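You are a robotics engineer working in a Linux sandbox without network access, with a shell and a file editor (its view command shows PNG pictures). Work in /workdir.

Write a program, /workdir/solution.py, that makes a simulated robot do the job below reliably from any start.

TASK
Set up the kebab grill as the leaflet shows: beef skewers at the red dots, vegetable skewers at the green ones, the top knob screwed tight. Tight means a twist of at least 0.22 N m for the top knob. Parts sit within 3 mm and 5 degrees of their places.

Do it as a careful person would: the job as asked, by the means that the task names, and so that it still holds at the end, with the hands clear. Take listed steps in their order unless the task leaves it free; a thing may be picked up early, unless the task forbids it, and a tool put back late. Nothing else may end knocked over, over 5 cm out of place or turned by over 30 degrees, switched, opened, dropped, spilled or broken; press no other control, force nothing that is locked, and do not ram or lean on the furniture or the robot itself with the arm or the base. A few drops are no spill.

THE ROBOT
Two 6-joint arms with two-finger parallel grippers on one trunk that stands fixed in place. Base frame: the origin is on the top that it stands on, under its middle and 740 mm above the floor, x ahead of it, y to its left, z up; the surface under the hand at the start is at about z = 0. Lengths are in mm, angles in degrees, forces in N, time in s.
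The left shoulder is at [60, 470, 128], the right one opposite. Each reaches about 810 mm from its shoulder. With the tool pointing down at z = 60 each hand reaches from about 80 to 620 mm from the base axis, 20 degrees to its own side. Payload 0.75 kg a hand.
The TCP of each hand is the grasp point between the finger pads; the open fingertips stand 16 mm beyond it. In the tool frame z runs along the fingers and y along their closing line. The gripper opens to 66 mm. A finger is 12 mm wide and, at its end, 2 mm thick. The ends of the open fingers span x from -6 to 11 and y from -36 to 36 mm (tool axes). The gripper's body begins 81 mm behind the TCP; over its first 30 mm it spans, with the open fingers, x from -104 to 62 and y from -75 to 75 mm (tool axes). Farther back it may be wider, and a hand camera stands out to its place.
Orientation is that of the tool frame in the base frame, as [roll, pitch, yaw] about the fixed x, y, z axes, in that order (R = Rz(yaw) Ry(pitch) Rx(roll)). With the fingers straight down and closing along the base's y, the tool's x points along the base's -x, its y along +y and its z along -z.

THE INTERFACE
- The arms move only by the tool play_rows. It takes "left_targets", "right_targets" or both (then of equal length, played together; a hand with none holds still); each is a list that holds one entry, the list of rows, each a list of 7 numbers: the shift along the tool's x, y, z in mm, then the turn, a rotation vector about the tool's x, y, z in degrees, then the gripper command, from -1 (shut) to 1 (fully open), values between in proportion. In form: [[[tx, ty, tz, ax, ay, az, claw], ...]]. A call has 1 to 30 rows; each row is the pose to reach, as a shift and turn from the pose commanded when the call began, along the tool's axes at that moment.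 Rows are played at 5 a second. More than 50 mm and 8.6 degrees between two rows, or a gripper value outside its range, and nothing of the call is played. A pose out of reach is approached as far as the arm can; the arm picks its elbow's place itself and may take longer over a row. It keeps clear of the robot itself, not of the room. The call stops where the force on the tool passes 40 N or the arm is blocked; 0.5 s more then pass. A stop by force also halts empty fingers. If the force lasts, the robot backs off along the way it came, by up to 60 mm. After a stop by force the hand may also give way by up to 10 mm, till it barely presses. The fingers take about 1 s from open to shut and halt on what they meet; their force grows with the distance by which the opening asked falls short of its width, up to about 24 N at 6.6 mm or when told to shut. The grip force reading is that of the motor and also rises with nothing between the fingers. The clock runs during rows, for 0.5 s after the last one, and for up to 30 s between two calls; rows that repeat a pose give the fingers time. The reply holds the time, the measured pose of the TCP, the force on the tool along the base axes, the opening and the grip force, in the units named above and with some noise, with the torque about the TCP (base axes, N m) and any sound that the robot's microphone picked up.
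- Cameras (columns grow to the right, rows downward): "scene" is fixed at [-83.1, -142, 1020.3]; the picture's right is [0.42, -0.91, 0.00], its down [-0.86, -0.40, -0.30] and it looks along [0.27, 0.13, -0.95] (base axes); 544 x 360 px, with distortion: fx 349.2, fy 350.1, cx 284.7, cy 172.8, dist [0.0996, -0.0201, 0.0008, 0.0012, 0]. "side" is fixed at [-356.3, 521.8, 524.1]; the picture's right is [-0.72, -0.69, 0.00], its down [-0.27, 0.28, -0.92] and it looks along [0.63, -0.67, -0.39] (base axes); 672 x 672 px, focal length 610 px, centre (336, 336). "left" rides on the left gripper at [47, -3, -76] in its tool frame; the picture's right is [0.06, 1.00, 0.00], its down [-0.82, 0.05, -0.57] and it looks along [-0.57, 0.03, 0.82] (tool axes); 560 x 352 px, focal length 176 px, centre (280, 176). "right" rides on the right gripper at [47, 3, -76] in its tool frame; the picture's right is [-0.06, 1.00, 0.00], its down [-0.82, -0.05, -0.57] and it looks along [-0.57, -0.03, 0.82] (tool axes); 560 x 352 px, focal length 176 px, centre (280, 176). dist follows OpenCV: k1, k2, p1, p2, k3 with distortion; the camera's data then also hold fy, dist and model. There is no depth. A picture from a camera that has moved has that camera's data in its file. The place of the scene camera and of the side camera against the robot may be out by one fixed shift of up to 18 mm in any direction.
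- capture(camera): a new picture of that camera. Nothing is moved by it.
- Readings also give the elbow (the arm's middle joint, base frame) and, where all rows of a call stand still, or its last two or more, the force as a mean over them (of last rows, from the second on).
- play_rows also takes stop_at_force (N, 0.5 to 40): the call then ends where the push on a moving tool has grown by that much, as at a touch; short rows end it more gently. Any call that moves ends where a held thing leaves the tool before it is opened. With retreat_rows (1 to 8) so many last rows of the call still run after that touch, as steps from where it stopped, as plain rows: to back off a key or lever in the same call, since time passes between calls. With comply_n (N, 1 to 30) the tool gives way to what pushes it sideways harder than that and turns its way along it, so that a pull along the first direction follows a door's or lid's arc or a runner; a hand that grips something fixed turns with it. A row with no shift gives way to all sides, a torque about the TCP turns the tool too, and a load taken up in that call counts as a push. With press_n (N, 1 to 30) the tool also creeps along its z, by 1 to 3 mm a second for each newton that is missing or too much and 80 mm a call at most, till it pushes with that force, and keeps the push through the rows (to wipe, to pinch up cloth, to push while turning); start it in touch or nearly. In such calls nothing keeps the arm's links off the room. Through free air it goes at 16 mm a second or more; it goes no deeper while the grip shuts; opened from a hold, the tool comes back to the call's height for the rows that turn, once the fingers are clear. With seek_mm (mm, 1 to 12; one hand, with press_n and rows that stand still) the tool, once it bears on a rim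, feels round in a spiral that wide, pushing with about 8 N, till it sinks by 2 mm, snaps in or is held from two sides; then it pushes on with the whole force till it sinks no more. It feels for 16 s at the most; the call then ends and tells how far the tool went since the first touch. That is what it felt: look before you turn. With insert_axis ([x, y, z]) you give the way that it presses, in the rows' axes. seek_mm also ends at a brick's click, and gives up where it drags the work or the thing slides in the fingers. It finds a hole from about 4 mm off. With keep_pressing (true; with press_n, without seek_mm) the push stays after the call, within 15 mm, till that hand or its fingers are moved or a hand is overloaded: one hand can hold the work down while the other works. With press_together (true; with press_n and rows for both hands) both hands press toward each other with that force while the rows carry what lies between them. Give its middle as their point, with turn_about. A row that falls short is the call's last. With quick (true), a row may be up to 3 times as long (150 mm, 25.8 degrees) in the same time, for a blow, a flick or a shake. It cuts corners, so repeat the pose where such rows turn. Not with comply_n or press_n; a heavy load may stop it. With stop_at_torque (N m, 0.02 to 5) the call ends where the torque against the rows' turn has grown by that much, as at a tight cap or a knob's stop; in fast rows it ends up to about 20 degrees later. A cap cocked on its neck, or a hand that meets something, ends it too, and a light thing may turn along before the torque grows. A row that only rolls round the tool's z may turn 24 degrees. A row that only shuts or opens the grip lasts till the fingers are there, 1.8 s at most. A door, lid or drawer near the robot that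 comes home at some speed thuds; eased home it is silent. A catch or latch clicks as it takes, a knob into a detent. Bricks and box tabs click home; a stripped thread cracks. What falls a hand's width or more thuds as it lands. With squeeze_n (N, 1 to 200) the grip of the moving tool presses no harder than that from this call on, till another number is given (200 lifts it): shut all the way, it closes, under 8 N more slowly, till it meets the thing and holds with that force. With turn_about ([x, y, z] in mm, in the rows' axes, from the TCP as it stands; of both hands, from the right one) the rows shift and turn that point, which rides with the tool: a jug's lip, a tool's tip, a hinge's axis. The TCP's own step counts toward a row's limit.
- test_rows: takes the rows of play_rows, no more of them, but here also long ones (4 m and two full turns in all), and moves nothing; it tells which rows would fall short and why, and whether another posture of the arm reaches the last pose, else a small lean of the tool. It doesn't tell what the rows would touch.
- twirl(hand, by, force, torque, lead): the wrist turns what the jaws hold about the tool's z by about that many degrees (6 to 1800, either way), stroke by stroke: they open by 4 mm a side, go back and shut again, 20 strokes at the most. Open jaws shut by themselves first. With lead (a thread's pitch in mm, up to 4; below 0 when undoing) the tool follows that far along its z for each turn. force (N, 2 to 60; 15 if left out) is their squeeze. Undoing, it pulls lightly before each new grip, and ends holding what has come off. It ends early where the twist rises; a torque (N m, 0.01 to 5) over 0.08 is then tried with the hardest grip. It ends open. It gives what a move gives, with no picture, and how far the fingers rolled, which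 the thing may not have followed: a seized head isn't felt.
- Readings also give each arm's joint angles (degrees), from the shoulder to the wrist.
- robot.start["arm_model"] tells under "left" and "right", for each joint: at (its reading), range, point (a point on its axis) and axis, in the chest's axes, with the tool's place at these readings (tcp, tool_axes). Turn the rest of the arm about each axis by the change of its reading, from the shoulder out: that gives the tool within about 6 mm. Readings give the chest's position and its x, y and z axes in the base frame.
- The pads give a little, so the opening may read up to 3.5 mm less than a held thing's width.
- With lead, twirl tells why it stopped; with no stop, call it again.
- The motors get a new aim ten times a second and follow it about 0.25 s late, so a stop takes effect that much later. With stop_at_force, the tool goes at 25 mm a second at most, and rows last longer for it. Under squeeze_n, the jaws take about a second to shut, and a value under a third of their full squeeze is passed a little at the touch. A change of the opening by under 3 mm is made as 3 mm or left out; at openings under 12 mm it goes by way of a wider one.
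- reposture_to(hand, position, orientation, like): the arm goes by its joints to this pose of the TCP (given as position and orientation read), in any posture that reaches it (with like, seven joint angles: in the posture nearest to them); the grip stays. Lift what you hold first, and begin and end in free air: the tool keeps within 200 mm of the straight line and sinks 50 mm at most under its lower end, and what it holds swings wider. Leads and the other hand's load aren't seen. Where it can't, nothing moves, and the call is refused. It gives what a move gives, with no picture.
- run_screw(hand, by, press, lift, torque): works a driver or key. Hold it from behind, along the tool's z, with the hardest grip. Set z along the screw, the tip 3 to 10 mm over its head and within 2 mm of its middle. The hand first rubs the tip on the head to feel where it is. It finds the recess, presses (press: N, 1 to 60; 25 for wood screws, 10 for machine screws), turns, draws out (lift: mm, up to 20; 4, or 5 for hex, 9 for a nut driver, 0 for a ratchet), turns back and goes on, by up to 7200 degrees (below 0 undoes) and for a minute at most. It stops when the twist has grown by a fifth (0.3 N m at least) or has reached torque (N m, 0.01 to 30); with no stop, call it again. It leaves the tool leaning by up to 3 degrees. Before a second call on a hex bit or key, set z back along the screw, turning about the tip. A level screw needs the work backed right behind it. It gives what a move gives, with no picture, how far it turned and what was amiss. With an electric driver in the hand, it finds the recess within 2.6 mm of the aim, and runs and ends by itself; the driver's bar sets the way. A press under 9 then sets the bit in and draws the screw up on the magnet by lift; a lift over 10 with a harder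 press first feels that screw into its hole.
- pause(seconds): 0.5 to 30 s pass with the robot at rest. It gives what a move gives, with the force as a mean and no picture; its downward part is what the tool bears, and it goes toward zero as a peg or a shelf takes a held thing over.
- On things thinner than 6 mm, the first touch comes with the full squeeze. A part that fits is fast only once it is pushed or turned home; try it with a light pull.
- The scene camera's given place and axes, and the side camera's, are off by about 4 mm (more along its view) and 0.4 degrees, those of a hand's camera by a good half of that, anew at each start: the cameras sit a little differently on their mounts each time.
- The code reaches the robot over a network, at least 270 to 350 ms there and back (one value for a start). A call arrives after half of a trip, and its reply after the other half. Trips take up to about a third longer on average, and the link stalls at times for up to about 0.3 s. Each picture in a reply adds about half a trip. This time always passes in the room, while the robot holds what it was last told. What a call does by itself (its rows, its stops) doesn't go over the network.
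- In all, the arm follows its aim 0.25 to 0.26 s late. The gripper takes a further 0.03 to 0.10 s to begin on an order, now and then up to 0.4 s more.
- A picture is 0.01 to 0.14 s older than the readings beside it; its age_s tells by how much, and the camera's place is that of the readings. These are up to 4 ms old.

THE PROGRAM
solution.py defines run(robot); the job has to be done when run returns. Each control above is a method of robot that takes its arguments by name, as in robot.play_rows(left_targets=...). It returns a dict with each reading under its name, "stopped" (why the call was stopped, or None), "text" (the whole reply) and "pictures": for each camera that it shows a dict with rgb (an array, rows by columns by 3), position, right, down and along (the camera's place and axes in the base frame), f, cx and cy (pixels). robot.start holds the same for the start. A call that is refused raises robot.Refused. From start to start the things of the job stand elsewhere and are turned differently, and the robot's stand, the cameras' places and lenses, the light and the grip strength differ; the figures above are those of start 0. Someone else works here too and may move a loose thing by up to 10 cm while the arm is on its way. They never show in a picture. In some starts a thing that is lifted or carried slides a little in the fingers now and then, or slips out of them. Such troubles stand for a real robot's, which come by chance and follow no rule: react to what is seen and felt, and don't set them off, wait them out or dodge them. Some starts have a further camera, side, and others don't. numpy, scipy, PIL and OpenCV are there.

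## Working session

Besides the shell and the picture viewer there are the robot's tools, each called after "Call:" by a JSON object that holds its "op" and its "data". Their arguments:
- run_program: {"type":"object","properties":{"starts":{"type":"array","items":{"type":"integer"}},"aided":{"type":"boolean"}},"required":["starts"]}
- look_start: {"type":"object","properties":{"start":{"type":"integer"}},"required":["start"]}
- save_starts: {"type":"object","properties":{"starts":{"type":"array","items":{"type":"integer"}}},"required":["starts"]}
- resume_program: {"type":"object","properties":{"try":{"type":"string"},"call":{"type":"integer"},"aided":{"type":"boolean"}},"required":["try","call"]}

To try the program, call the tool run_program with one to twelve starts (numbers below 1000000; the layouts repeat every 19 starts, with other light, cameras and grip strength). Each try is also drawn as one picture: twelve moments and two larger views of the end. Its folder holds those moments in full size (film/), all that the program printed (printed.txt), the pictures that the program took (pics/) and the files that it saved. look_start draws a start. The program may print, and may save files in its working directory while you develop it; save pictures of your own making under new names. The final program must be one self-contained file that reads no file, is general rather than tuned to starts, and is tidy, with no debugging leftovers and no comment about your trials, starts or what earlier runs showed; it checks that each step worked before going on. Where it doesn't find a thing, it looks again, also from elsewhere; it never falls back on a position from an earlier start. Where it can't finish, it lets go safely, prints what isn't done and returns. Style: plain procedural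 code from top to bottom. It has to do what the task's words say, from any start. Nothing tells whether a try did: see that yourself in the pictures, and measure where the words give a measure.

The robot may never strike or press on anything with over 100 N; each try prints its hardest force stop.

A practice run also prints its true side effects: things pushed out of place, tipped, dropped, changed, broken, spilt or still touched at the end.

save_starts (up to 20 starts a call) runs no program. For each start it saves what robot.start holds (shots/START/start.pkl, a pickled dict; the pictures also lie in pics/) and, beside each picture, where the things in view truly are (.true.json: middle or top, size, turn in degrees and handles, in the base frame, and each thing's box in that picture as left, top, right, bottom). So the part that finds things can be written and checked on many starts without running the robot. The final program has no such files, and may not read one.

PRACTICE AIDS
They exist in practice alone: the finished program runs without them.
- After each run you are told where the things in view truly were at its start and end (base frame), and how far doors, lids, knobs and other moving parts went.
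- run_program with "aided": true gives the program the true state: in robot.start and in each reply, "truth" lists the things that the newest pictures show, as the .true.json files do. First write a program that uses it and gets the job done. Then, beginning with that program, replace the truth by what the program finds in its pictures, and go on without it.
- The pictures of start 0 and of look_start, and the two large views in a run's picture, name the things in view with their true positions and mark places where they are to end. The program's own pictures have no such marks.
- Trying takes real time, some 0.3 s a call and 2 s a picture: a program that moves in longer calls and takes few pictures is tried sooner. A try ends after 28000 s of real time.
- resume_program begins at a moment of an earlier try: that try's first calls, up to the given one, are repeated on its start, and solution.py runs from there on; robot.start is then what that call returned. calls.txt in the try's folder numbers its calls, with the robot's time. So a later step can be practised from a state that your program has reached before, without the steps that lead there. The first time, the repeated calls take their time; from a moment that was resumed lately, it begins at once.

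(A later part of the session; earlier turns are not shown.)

View /workdir/view/a.png

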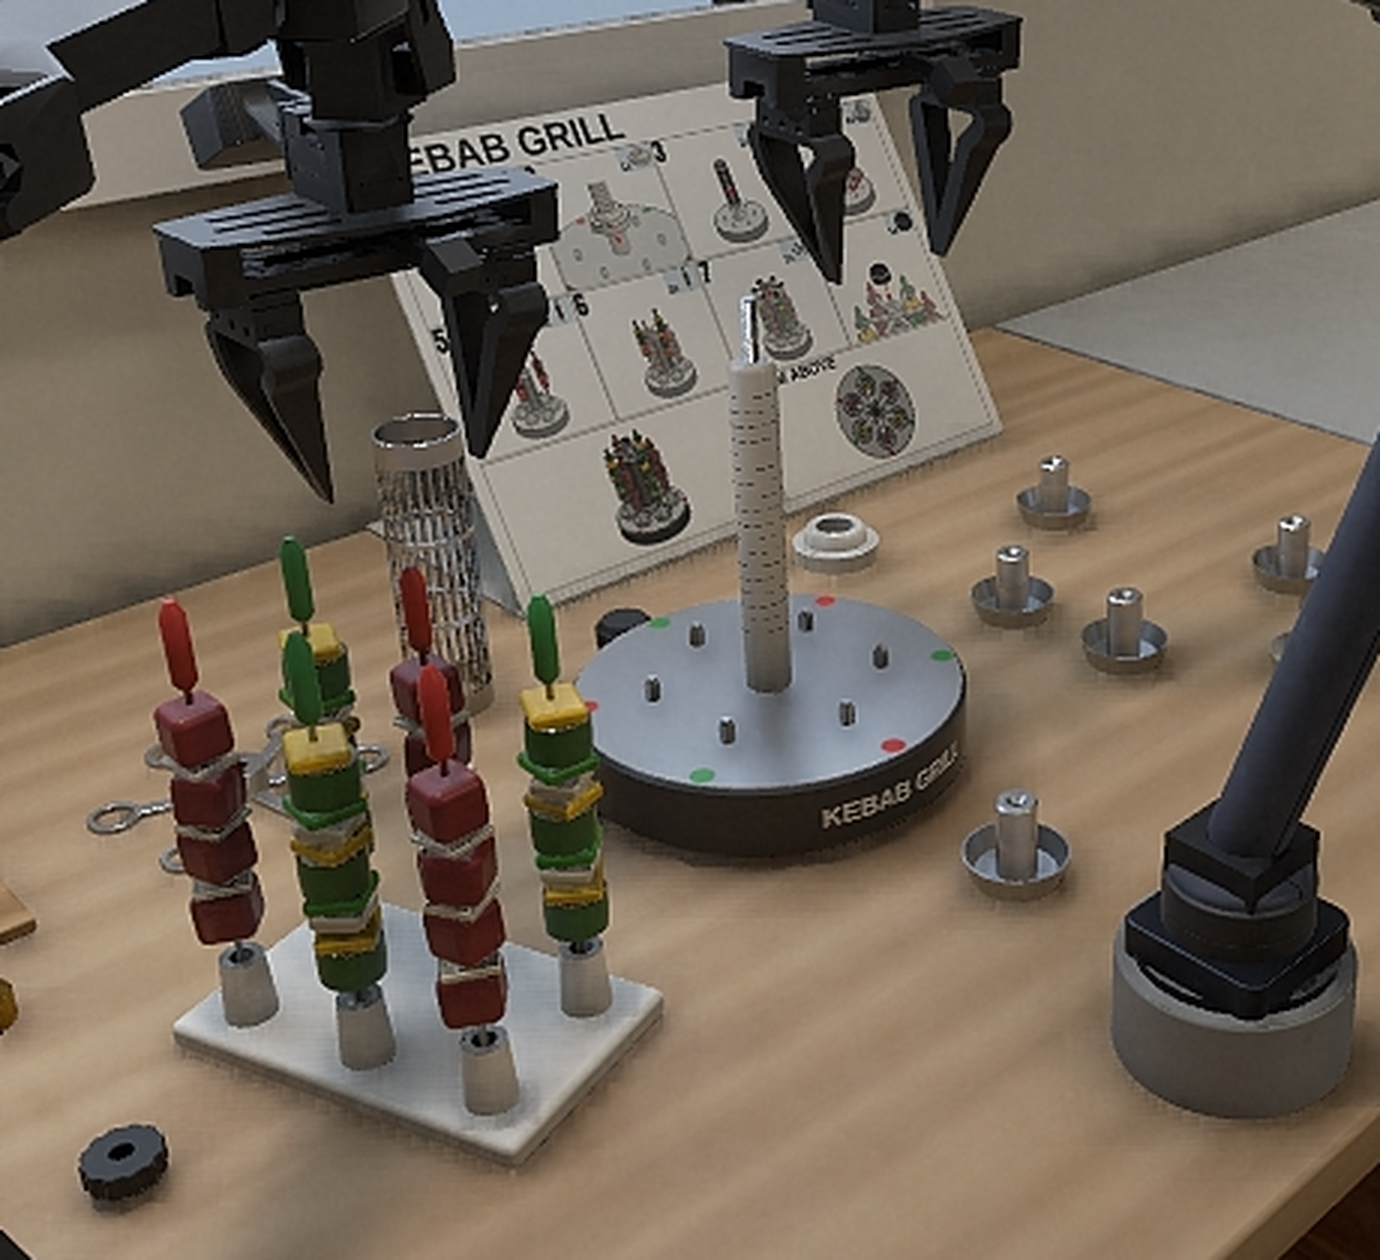

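View /workdir/view/b.png

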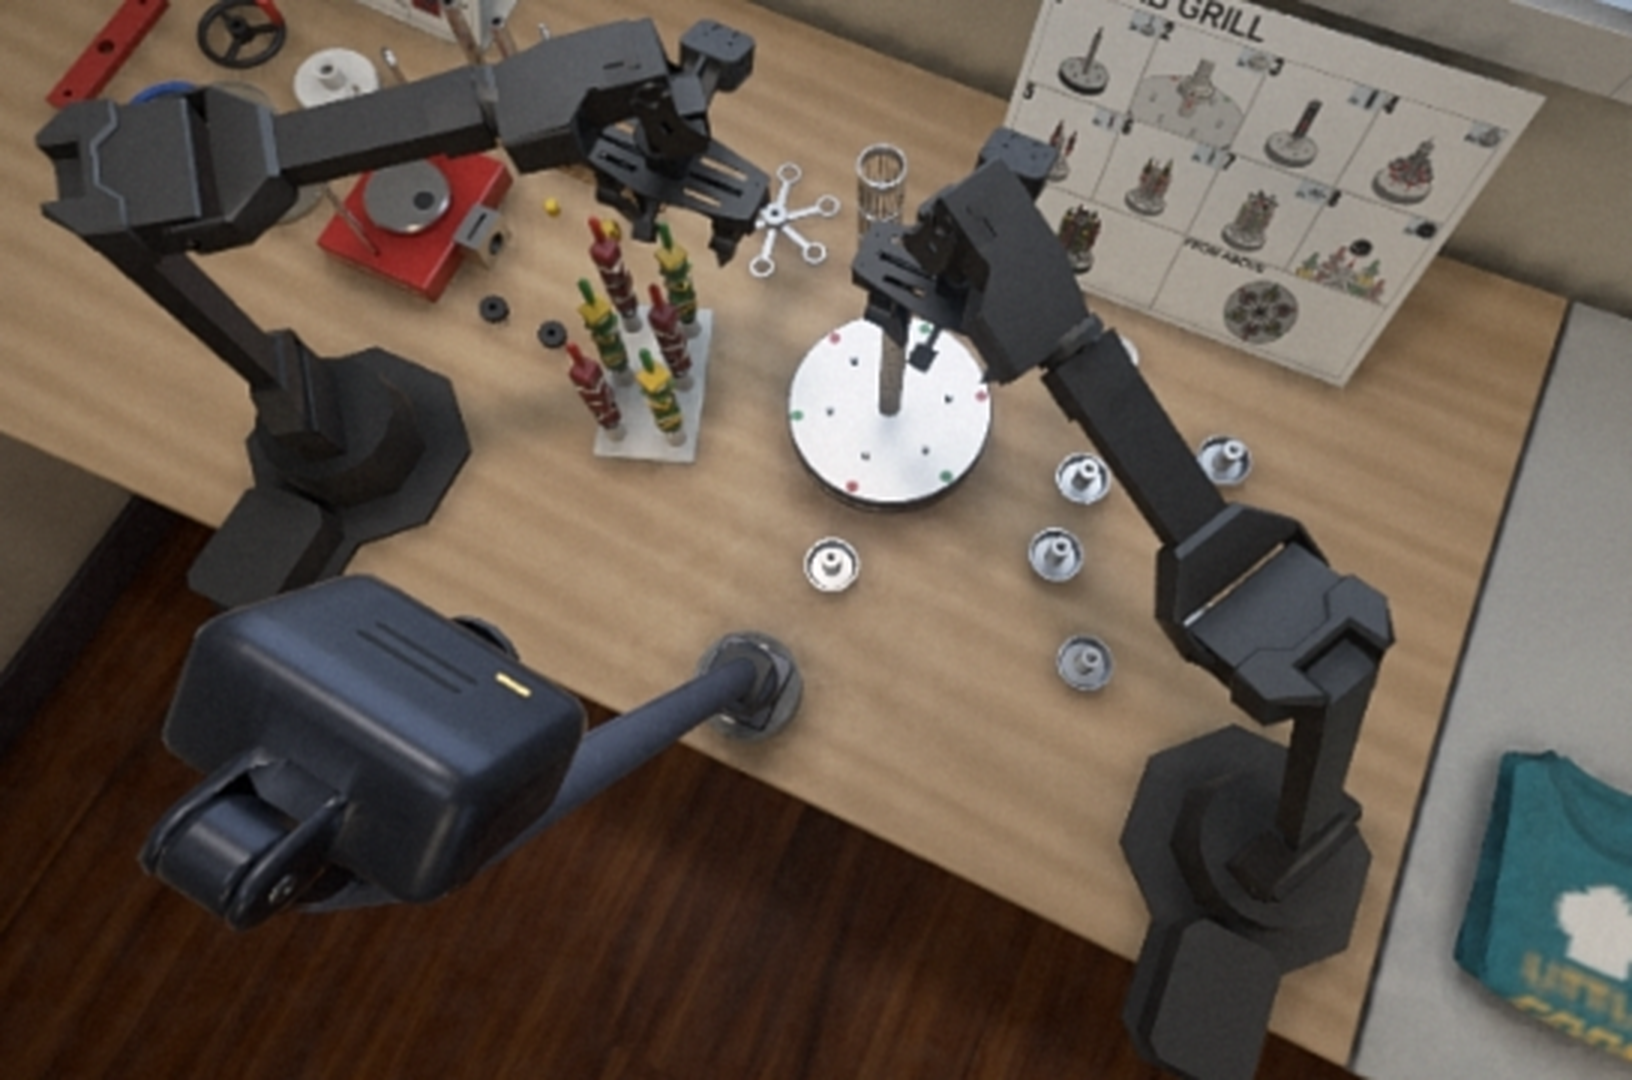

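View /workdir/view/c.png

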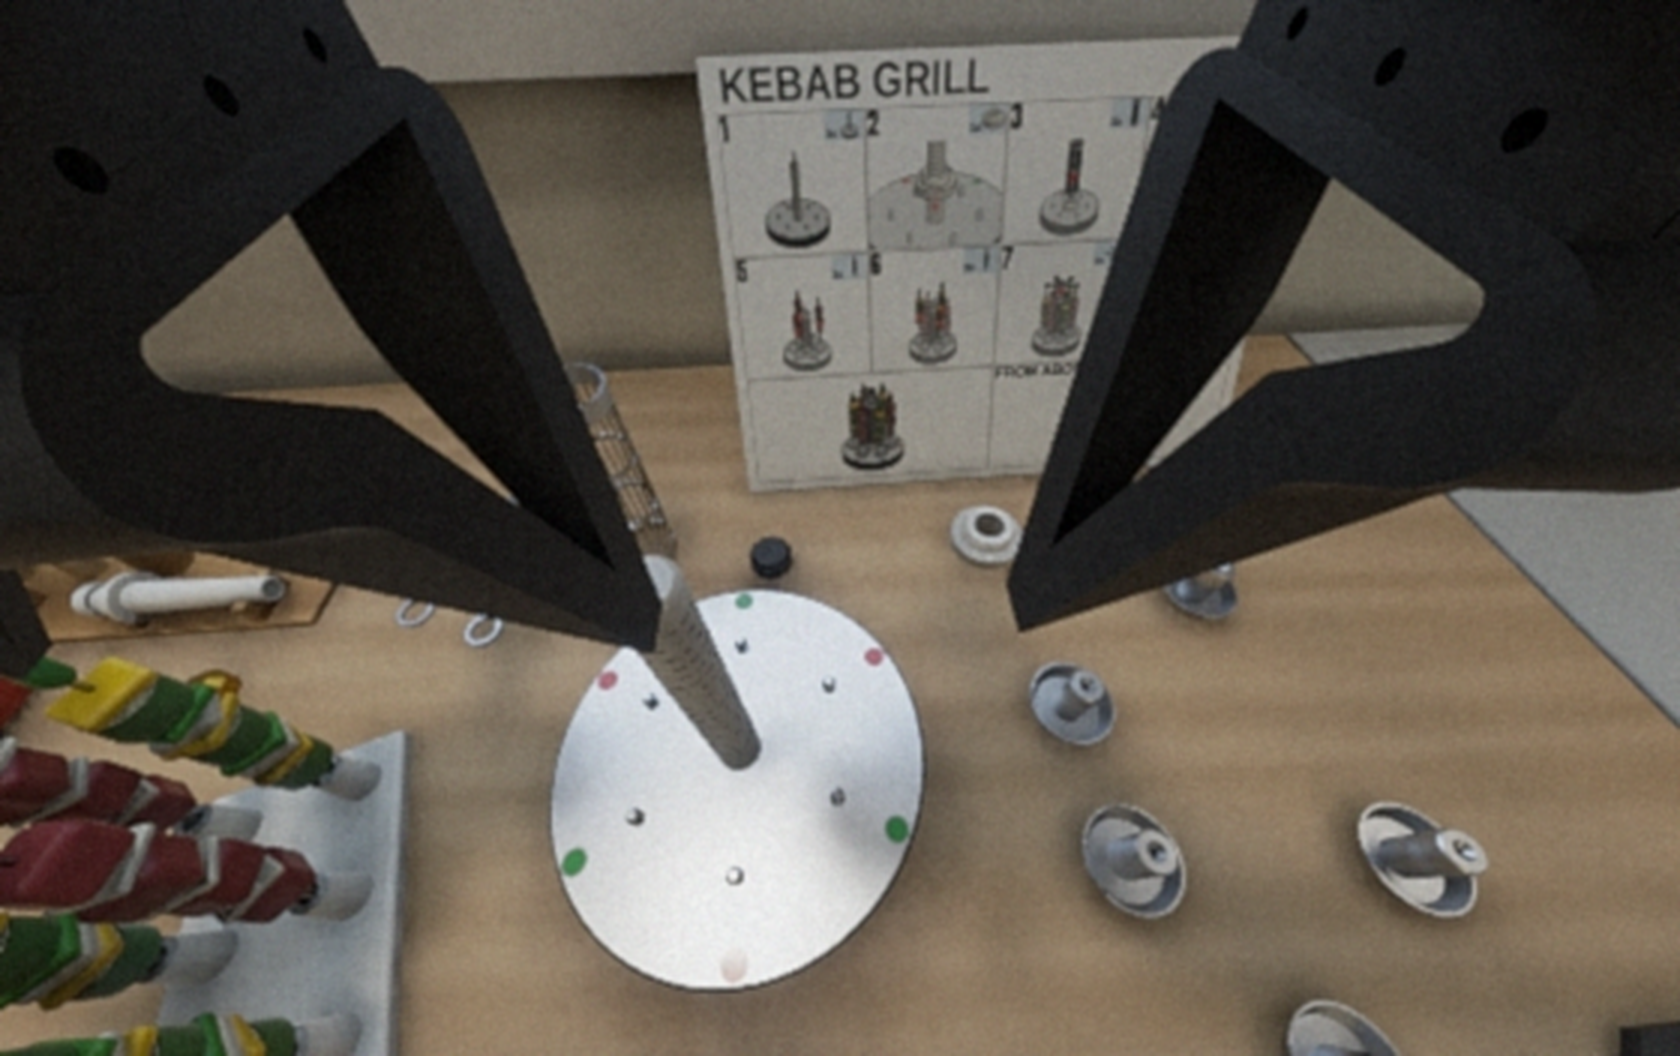

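```bash
cd /workdir; python3 -c "
from PIL import Image, ImageDraw
for k,rng in enumerate([range(1,7),range(7,13),range(13,19)]):
    W=Image.new('RGB',(816*2,540*3))
    for i,s in enumerate(rng):
        im=Image.open(f'shots/{s}/pics/000_scene.png').resize((816,540),Image.LANCZOS)
        ImageDraw.Draw(im).text((5,5),str(s),fill=(255,255,0),font_size=24)
        W.paste(im,((i%2)*816,(i//2)*540))
    W.save(f'view/m{k}.png')
import json,pickle
for s in range(19):
    T={}
    for c in ['scene','side','left','right']:
        for t in json.load(open(f'shots/{s}/pics/000_{c}.true.json'))['things']:
            T[(t['name'],tuple(t['centre']))]=t
    st=pickle.load(open(f'shots/{s}/start.pkl','rb'))
    print('---',s, st['left_position'],st['right_position'],st['chest position'],st['arm_model']['left']['point'][1],st['arm_model']['right']['point'][1])
    by={}
    for (n,c),t in T.items(): by.setdefault(n,[]).append(t)
    for n in sorted(by): print('  ',n,by[n][0]['size'],[ (tuple(int(x) for x in t['centre']),int(t['yaw'])) for t in by[n]])
"
```

```text
--- 0 [301.0, 185.8, 241.0] [278.3, -73.1, 282.8] [-0.0, 0.2, 127.9] [60.0, 470.0, 0.0] [60.0, -470.0, 0.0]
   beef skewer [27.0, 26.0, 190.0] [((181, 241, 107), -70), ((261, 203, 107), -70), ((298, 283, 107), -70)]
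   drip cup [52.0, 49.0, 42.0] [((156, -282, 21), -40), ((235, -370, 21), 145), ((408, -336, 21), -175), ((245, -218, 21), 139), ((331, -214, 21), -30), ((143, -20, 21), -140)]
   heater collar [56.0, 56.0, 20.0] [((470, -193, 10), -79)]
   heater guard [46.0, 46.0, 164.0] [((482, 81, 82), 88)]
   kebab grill base [206.0, 206.0, 254.0] [((310, -8, 127), -89)]
   top star [128.0, 145.0, 16.0] [((478, 203, 8), 101)]
   vegetable skewer [27.0, 26.0, 190.0] [((202, 182, 107), -70), ((240, 262, 107), -70), ((319, 225, 107), -70)]
--- 1 [413.3, 395.3, 241.4] [287.1, -20.2, 239.0] [0.1, -0.1, 128.0] [60.0, 470.0, 0.0] [60.0, -470.0, 0.0]
   beef skewer [27.0, 26.0, 190.0] [((208, 348, 107), -93), ((267, 283, 107), -93), ((332, 342, 107), -93)]
   drip cup [52.0, 49.0, 42.0] [((211, -90, 21), -132), ((88, -83, 21), 6), ((109, -185, 21), -110), ((190, -270, 21), -146), ((299, -152, 21), 64), ((300, -263, 21), -70)]
   heater collar [56.0, 56.0, 20.0] [((413, -183, 10), -82)]
   heater guard [46.0, 46.0, 164.0] [((293, -71, 82), -75)]
   kebab grill base [206.0, 206.0, 254.0] [((229, 104, 127), -93)]
   top star [128.0, 145.0, 16.0] [((495, 260, 8), 78)]
   vegetable skewer [27.0, 26.0, 190.0] [((205, 286, 107), -93), ((270, 345, 107), -93), ((328, 280, 107), -93)]
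--- 2 [303.3, 181.9, 240.9] [321.3, -145.2, 240.4] [0.1, 0.0, 128.0] [60.0, 470.0, 0.0] [60.0, -470.0, 0.0]
   beef skewer [27.0, 26.0, 190.0] [((258, 266, 107), -89), ((321, 205, 107), -89), ((382, 267, 107), -89)]
   drip cup [52.0, 49.0, 42.0] [((332, -242, 21), 104), ((63, -281, 21), 78), ((234, -179, 21), -29), ((168, -285, 21), -28), ((418, -316, 21), -21), ((265, -367, 21), 57)]
   heater collar [56.0, 56.0, 20.0] [((397, -118, 10), 152)]
   heater guard [46.0, 46.0, 164.0] [((450, 252, 82), -84)]
   kebab grill base [206.0, 206.0, 254.0] [((240, 50, 127), 177)]
   top star [128.0, 145.0, 16.0] [((522, 121, 8), -96)]
   vegetable skewer [27.0, 26.0, 190.0] [((259, 204, 107), -89), ((320, 267, 107), -89), ((383, 205, 107), -89)]
--- 3 [308.7, 172.3, 240.6] [274.0, -88.3, 289.2] [-0.0, -0.1, 128.2] [60.0, 470.0, 0.0] [60.0, -470.0, 0.0]
   beef skewer [27.0, 26.0, 190.0] [((279, 244, 107), -78), ((353, 197, 107), -78), ((400, 271, 107), -78)]
   drip cup [52.0, 49.0, 42.0] [((111, -77, 21), -13), ((245, -186, 21), 157), ((117, -224, 21), 157), ((272, -323, 21), -37), ((383, -167, 21), -105), ((399, -361, 21), 105)]
   heater collar [56.0, 56.0, 20.0] [((478, -206, 10), 13)]
   heater guard [46.0, 46.0, 164.0] [((482, -19, 82), -56)]
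   kebab grill base [206.0, 206.0, 254.0] [((318, 8, 127), -85)]
   top star [128.0, 145.0, 16.0] [((581, 139, 8), 177)]
   vegetable skewer [27.0, 26.0, 190.0] [((292, 184, 107), -78), ((339, 258, 107), -78), ((413, 211, 107), -78)]
--- 4 [290.6, 202.5, 271.0] [285.5, -38.9, 265.2] [0.0, 0.1, 127.8] [60.0, 470.0, 0.0] [60.0, -470.0, 0.0]
   beef skewer [27.0, 26.0, 190.0] [((207, 339, 107), -109), ((246, 260, 107), -109), ((325, 299, 107), -109)]
   drip cup [52.0, 49.0, 42.0] [((211, -194, 21), 173), ((324, -112, 21), -78), ((381, -314, 21), 174), ((263, -325, 21), 105), ((155, -325, 21), 77), ((304, -189, 21), -83)]
   heater collar [56.0, 56.0, 20.0] [((428, -203, 10), -94)]
   heater guard [46.0, 46.0, 164.0] [((188, -128, 82), -88)]
   kebab grill base [206.0, 206.0, 254.0] [((270, 69, 127), -168)]
   top star [128.0, 145.0, 16.0] [((541, 252, 8), -63)]
   vegetable skewer [27.0, 26.0, 190.0] [((187, 280, 107), -109), ((266, 319, 107), -109), ((305, 240, 107), -109)]
--- 5 [302.5, 183.3, 240.6] [339.5, -92.3, 239.0] [-0.0, 0.2, 128.0] [60.0, 470.0, 0.0] [60.0, -470.0, 0.0]
   beef skewer [27.0, 26.0, 190.0] [((316, 215, 107), -62), ((399, 189, 107), -62), ((426, 273, 107), -62)]
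   drip cup [52.0, 49.0, 42.0] [((202, -194, 21), 65), ((174, -292, 21), 10), ((290, -184, 21), -98), ((318, -268, 21), -103), ((378, -173, 21), -99), ((246, -275, 21), -91)]
   heater collar [56.0, 56.0, 20.0] [((452, -255, 10), -86)]
   heater guard [46.0, 46.0, 164.0] [((456, -38, 82), 142)]
   kebab grill base [206.0, 206.0, 254.0] [((273, -16, 127), -94)]
   top star [128.0, 145.0, 16.0] [((604, 172, 8), 64)]
   vegetable skewer [27.0, 26.0, 190.0] [((345, 160, 107), -62), ((371, 244, 107), -62), ((454, 218, 107), -62)]
--- 6 [326.2, 136.0, 240.2] [334.1, -110.2, 239.7] [-0.0, -0.0, 127.9] [60.0, 470.0, 0.0] [60.0, -470.0, 0.0]
   beef skewer [27.0, 26.0, 190.0] [((210, 255, 107), -71), ((289, 217, 107), -71), ((327, 296, 107), -71)]
   drip cup [52.0, 49.0, 42.0] [((126, -256, 21), -46), ((409, -351, 21), 89), ((260, -203, 21), -116), ((219, -289, 21), 5), ((369, -183, 21), -116), ((344, -276, 21), 7)]
   heater collar [56.0, 56.0, 20.0] [((480, -215, 10), -90)]
   heater guard [46.0, 46.0, 164.0] [((493, -15, 82), 40)]
   kebab grill base [206.0, 206.0, 254.0] [((238, 12, 127), -67)]
   top star [128.0, 145.0, 16.0] [((563, 196, 8), 11)]
   vegetable skewer [27.0, 26.0, 190.0] [((230, 197, 107), -71), ((268, 276, 107), -71), ((347, 238, 107), -71)]
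--- 7 [325.1, 264.3, 281.2] [339.1, -92.8, 239.9] [0.1, -0.1, 128.0] [60.0, 470.0, 0.0] [60.0, -470.0, 0.0]
   beef skewer [27.0, 26.0, 190.0] [((211, 311, 107), -97), ((265, 242, 107), -97), ((334, 297, 107), -97)]
   drip cup [52.0, 49.0, 42.0] [((117, -117, 21), -73), ((205, -116, 21), -91), ((109, 29, 21), 163), ((312, -242, 21), -156), ((378, -141, 21), -111), ((406, -305, 21), 108)]
   heater collar [56.0, 56.0, 20.0] [((290, -339, 10), -53)]
   heater guard [46.0, 46.0, 164.0] [((442, 299, 82), -63)]
   kebab grill base [206.0, 206.0, 254.0] [((310, 40, 127), -90)]
   top star [128.0, 145.0, 16.0] [((500, 135, 8), -90)]
   vegetable skewer [27.0, 26.0, 190.0] [((204, 250, 107), -97), ((273, 304, 107), -97), ((327, 235, 107), -97)]
--- 8 [309.1, 171.5, 240.7] [343.5, -75.3, 239.4] [0.1, 0.1, 128.1] [60.0, 470.0, 0.0] [60.0, -470.0, 0.0]
   beef skewer [27.0, 26.0, 190.0] [((232, 303, 107), -82), ((301, 250, 107), -82), ((354, 320, 107), -82)]
   drip cup [52.0, 49.0, 42.0] [((212, -200, 21), -9), ((4, -106, 21), -95), ((103, -118, 21), -83), ((171, -314, 21), 31), ((409, -122, 21), -67), ((297, -258, 21), -46)]
   heater collar [56.0, 56.0, 20.0] [((406, -207, 10), -102)]
   heater guard [46.0, 46.0, 164.0] [((432, 15, 82), -5)]
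   kebab grill base [206.0, 206.0, 254.0] [((248, 83, 127), -97)]
   top star [128.0, 145.0, 16.0] [((536, 169, 8), -21)]
   vegetable skewer [27.0, 26.0, 190.0] [((240, 241, 107), -82), ((293, 311, 107), -82), ((363, 258, 107), -82)]
--- 9 [312.0, 165.6, 240.5] [340.4, -89.7, 239.1] [-0.2, -0.2, 128.0] [60.0, 470.0, 0.0] [60.0, -470.0, 0.0]
   beef skewer [27.0, 26.0, 190.0] [((276, 251, 107), -92), ((336, 186, 107), -92), ((400, 246, 107), -92)]
   drip cup [52.0, 49.0, 42.0] [((136, -150, 21), 179), ((444, -381, 21), 137), ((427, -265, 21), -142), ((191, -247, 21), -134), ((298, -159, 21), -66), ((326, -268, 21), 61)]
   heater collar [56.0, 56.0, 20.0] [((174, -372, 10), 105)]
   heater guard [46.0, 46.0, 164.0] [((469, -67, 82), -32)]
   kebab grill base [206.0, 206.0, 254.0] [((289, 22, 127), -76)]
   top star [128.0, 145.0, 16.0] [((580, 189, 8), 139)]
   vegetable skewer [27.0, 26.0, 190.0] [((274, 189, 107), -92), ((338, 248, 107), -92), ((398, 184, 107), -92)]
--- 10 [439.2, 408.1, 240.5] [285.2, -26.6, 238.9] [0.1, 0.1, 128.1] [60.0, 470.0, 0.0] [60.0, -470.0, 0.0]
   beef skewer [27.0, 26.0, 190.0] [((225, 319, 107), -88), ((289, 259, 107), -88), ((349, 323, 107), -88)]
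   drip cup [52.0, 49.0, 42.0] [((124, -99, 21), 14), ((243, -270, 21), 23), ((339, -255, 21), -118), ((212, -109, 21), -102), ((77, -269, 21), -7), ((319, -175, 21), 94)]
   heater collar [56.0, 56.0, 20.0] [((421, -227, 10), -10)]
   heater guard [46.0, 46.0, 164.0] [((361, -98, 82), -91)]
   kebab grill base [206.0, 206.0, 254.0] [((245, 89, 127), -13)]
   top star [128.0, 145.0, 16.0] [((542, 222, 8), 164)]
   vegetable skewer [27.0, 26.0, 190.0] [((227, 257, 107), -88), ((287, 321, 107), -88), ((351, 261, 107), -88)]
--- 11 [310.9, 167.4, 240.8] [332.0, -119.1, 272.3] [0.2, -0.0, 128.0] [60.0, 470.0, 0.0] [60.0, -470.0, 0.0]
   beef skewer [27.0, 26.0, 190.0] [((286, 323, 107), -93), ((344, 258, 107), -93), ((409, 316, 107), -93)]
   drip cup [52.0, 49.0, 42.0] [((408, -182, 21), 91), ((118, -172, 21), 137), ((204, 209, 21), 12), ((308, -231, 21), 146), ((316, -328, 21), 11), ((142, -309, 21), -132)]
   heater collar [56.0, 56.0, 20.0] [((481, -182, 10), -87)]
   heater guard [46.0, 46.0, 164.0] [((477, 11, 82), -92)]
   kebab grill base [206.0, 206.0, 254.0] [((280, 12, 127), -83)]
   top star [128.0, 145.0, 16.0] [((553, 167, 8), -114)]
   vegetable skewer [27.0, 26.0, 190.0] [((282, 261, 107), -93), ((348, 320, 107), -93), ((406, 254, 107), -93)]
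--- 12 [327.1, 135.1, 268.4] [324.4, -134.5, 240.2] [-0.1, 0.2, 128.1] [60.0, 470.0, 0.0] [60.0, -470.0, 0.0]
   beef skewer [27.0, 26.0, 190.0] [((221, 270, 107), -102), ((269, 196, 107), -102), ((343, 244, 107), -102)]
   drip cup [52.0, 49.0, 42.0] [((216, -212, 21), -111), ((327, -277, 21), 165), ((291, -171, 21), 1), ((42, -184, 21), -64), ((157, -81, 21), -154), ((225, -374, 21), 157)]
   heater collar [56.0, 56.0, 20.0] [((452, -262, 10), -44)]
   heater guard [46.0, 46.0, 164.0] [((580, 194, 82), -126)]
   kebab grill base [206.0, 206.0, 254.0] [((310, -10, 127), -90)]
   top star [128.0, 145.0, 16.0] [((511, 77, 8), -89)]
   vegetable skewer [27.0, 26.0, 190.0] [((208, 209, 107), -102), ((282, 257, 107), -102), ((330, 183, 107), -102)]
--- 13 [285.6, 210.1, 294.2] [280.8, -64.0, 268.6] [-0.1, -0.2, 127.9] [60.0, 470.0, 0.0] [60.0, -470.0, 0.0]
   beef skewer [27.0, 26.0, 190.0] [((204, 233, 107), -63), ((287, 206, 107), -63), ((314, 290, 107), -63)]
   drip cup [52.0, 49.0, 42.0] [((144, -208, 21), -122), ((163, -308, 21), 19), ((265, -192, 21), 104), ((102, -16, 21), 135), ((434, -235, 21), 154), ((250, -313, 21), -116)]
   heater collar [56.0, 56.0, 20.0] [((474, -73, 10), -4)]
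   heater guard [46.0, 46.0, 164.0] [((555, 60, 82), -125)]
   kebab grill base [206.0, 206.0, 254.0] [((316, 28, 127), 180)]
   top star [128.0, 145.0, 16.0] [((549, 226, 8), -5)]
   vegetable skewer [27.0, 26.0, 190.0] [((232, 178, 107), -63), ((259, 261, 107), -63), ((343, 234, 107), -63)]
--- 14 [314.5, 161.5, 240.7] [274.2, -87.6, 270.2] [0.0, 0.0, 128.0] [60.0, 470.0, 0.0] [60.0, -470.0, 0.0]
   beef skewer [27.0, 26.0, 190.0] [((243, 254, 107), -79), ((315, 204, 107), -79), ((365, 277, 107), -79)]
   drip cup [52.0, 49.0, 42.0] [((154, -267, 21), -20), ((273, -255, 21), -26), ((105, -78, 21), 68), ((319, -365, 21), 51), ((444, -262, 21), 30), ((460, -37, 21), 171)]
   heater collar [56.0, 56.0, 20.0] [((306, -158, 10), -9)]
   heater guard [46.0, 46.0, 164.0] [((419, -174, 82), -44)]
   kebab grill base [206.0, 206.0, 254.0] [((279, 21, 127), -103)]
   top star [128.0, 145.0, 16.0] [((521, 170, 8), 106)]
   vegetable skewer [27.0, 26.0, 190.0] [((254, 193, 107), -79), ((304, 265, 107), -79), ((376, 216, 107), -79)]
--- 15 [266.6, 234.5, 335.9] [286.4, -25.9, 238.6] [0.1, -0.0, 128.0] [60.0, 470.0, 0.0] [60.0, -470.0, 0.0]
   beef skewer [27.0, 26.0, 190.0] [((128, 337, 107), -85), ((195, 281, 107), -85), ((252, 348, 107), -85)]
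   drip cup [52.0, 49.0, 42.0] [((153, -137, 21), -99), ((43, -109, 21), -107), ((127, -249, 21), -18), ((237, -319, 21), 115), ((269, -82, 21), 9), ((212, -217, 21), -170)]
   heater collar [56.0, 56.0, 20.0] [((396, -235, 10), -35)]
   heater guard [46.0, 46.0, 164.0] [((437, 33, 82), 0)]
   kebab grill base [206.0, 206.0, 254.0] [((232, 80, 127), 173)]
   top star [128.0, 145.0, 16.0] [((487, 264, 8), -70)]
   vegetable skewer [27.0, 26.0, 190.0] [((134, 275, 107), -85), ((190, 343, 107), -85), ((257, 286, 107), -85)]
--- 16 [307.0, 175.1, 241.1] [333.8, -111.5, 239.9] [-0.1, 0.1, 128.2] [60.0, 470.0, 0.0] [60.0, -470.0, 0.0]
   beef skewer [27.0, 26.0, 190.0] [((199, 250, 107), -95), ((255, 182, 107), -95), ((323, 239, 107), -95)]
   drip cup [52.0, 49.0, 42.0] [((296, -159, 21), -130), ((180, -186, 21), 146), ((258, -284, 21), -45), ((165, -365, 21), 68), ((353, -264, 21), -105), ((342, -365, 21), 18)]
   heater collar [56.0, 56.0, 20.0] [((408, -173, 10), -93)]
   heater guard [46.0, 46.0, 164.0] [((468, -7, 82), -88)]
   kebab grill base [206.0, 206.0, 254.0] [((296, 19, 127), -97)]
   top star [128.0, 145.0, 16.0] [((519, 143, 8), -27)]
   vegetable skewer [27.0, 26.0, 190.0] [((194, 188, 107), -95), ((261, 244, 107), -95), ((317, 177, 107), -95)]
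--- 17 [323.0, 143.6, 240.6] [338.7, -94.0, 239.2] [-0.0, -0.1, 128.2] [60.0, 470.0, 0.0] [60.0, -470.0, 0.0]
   beef skewer [27.0, 26.0, 190.0] [((205, 231, 107), -85), ((272, 174, 107), -85), ((329, 241, 107), -85)]
   drip cup [52.0, 49.0, 42.0] [((240, -204, 21), -86), ((443, -364, 21), -71), ((346, -344, 21), -14), ((342, -240, 21), -164), ((219, -313, 21), -26), ((113, -207, 21), -178)]
   heater collar [56.0, 56.0, 20.0] [((432, -213, 10), -71)]
   heater guard [46.0, 46.0, 164.0] [((468, 6, 82), -79)]
   kebab grill base [206.0, 206.0, 254.0] [((295, -14, 127), -100)]
   top star [128.0, 145.0, 16.0] [((527, 205, 8), 10)]
   vegetable skewer [27.0, 26.0, 190.0] [((210, 169, 107), -85), ((267, 236, 107), -85), ((334, 180, 107), -85)]
--- 18 [353.9, 222.0, 240.5] [338.6, -96.1, 239.2] [-0.2, 0.1, 128.1] [60.0, 470.0, 0.0] [60.0, -470.0, 0.0]
   beef skewer [27.0, 26.0, 190.0] [((235, 292, 107), -92), ((295, 228, 107), -92), ((359, 287, 107), -92)]
   drip cup [52.0, 49.0, 42.0] [((244, -201, 21), 104), ((96, -224, 21), -84), ((349, -180, 21), -90), ((383, -328, 21), 166), ((469, -390, 21), -151), ((222, -381, 21), 93)]
   heater collar [56.0, 56.0, 20.0] [((430, -221, 10), 43)]
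   heater guard [46.0, 46.0, 164.0] [((462, 0, 82), -171)]
   kebab grill base [206.0, 206.0, 254.0] [((234, 17, 127), 39)]
   top star [128.0, 145.0, 16.0] [((477, 130, 8), -8)]
   vegetable skewer [27.0, 26.0, 190.0] [((233, 230, 107), -92), ((297, 290, 107), -92), ((357, 225, 107), -92)]
```

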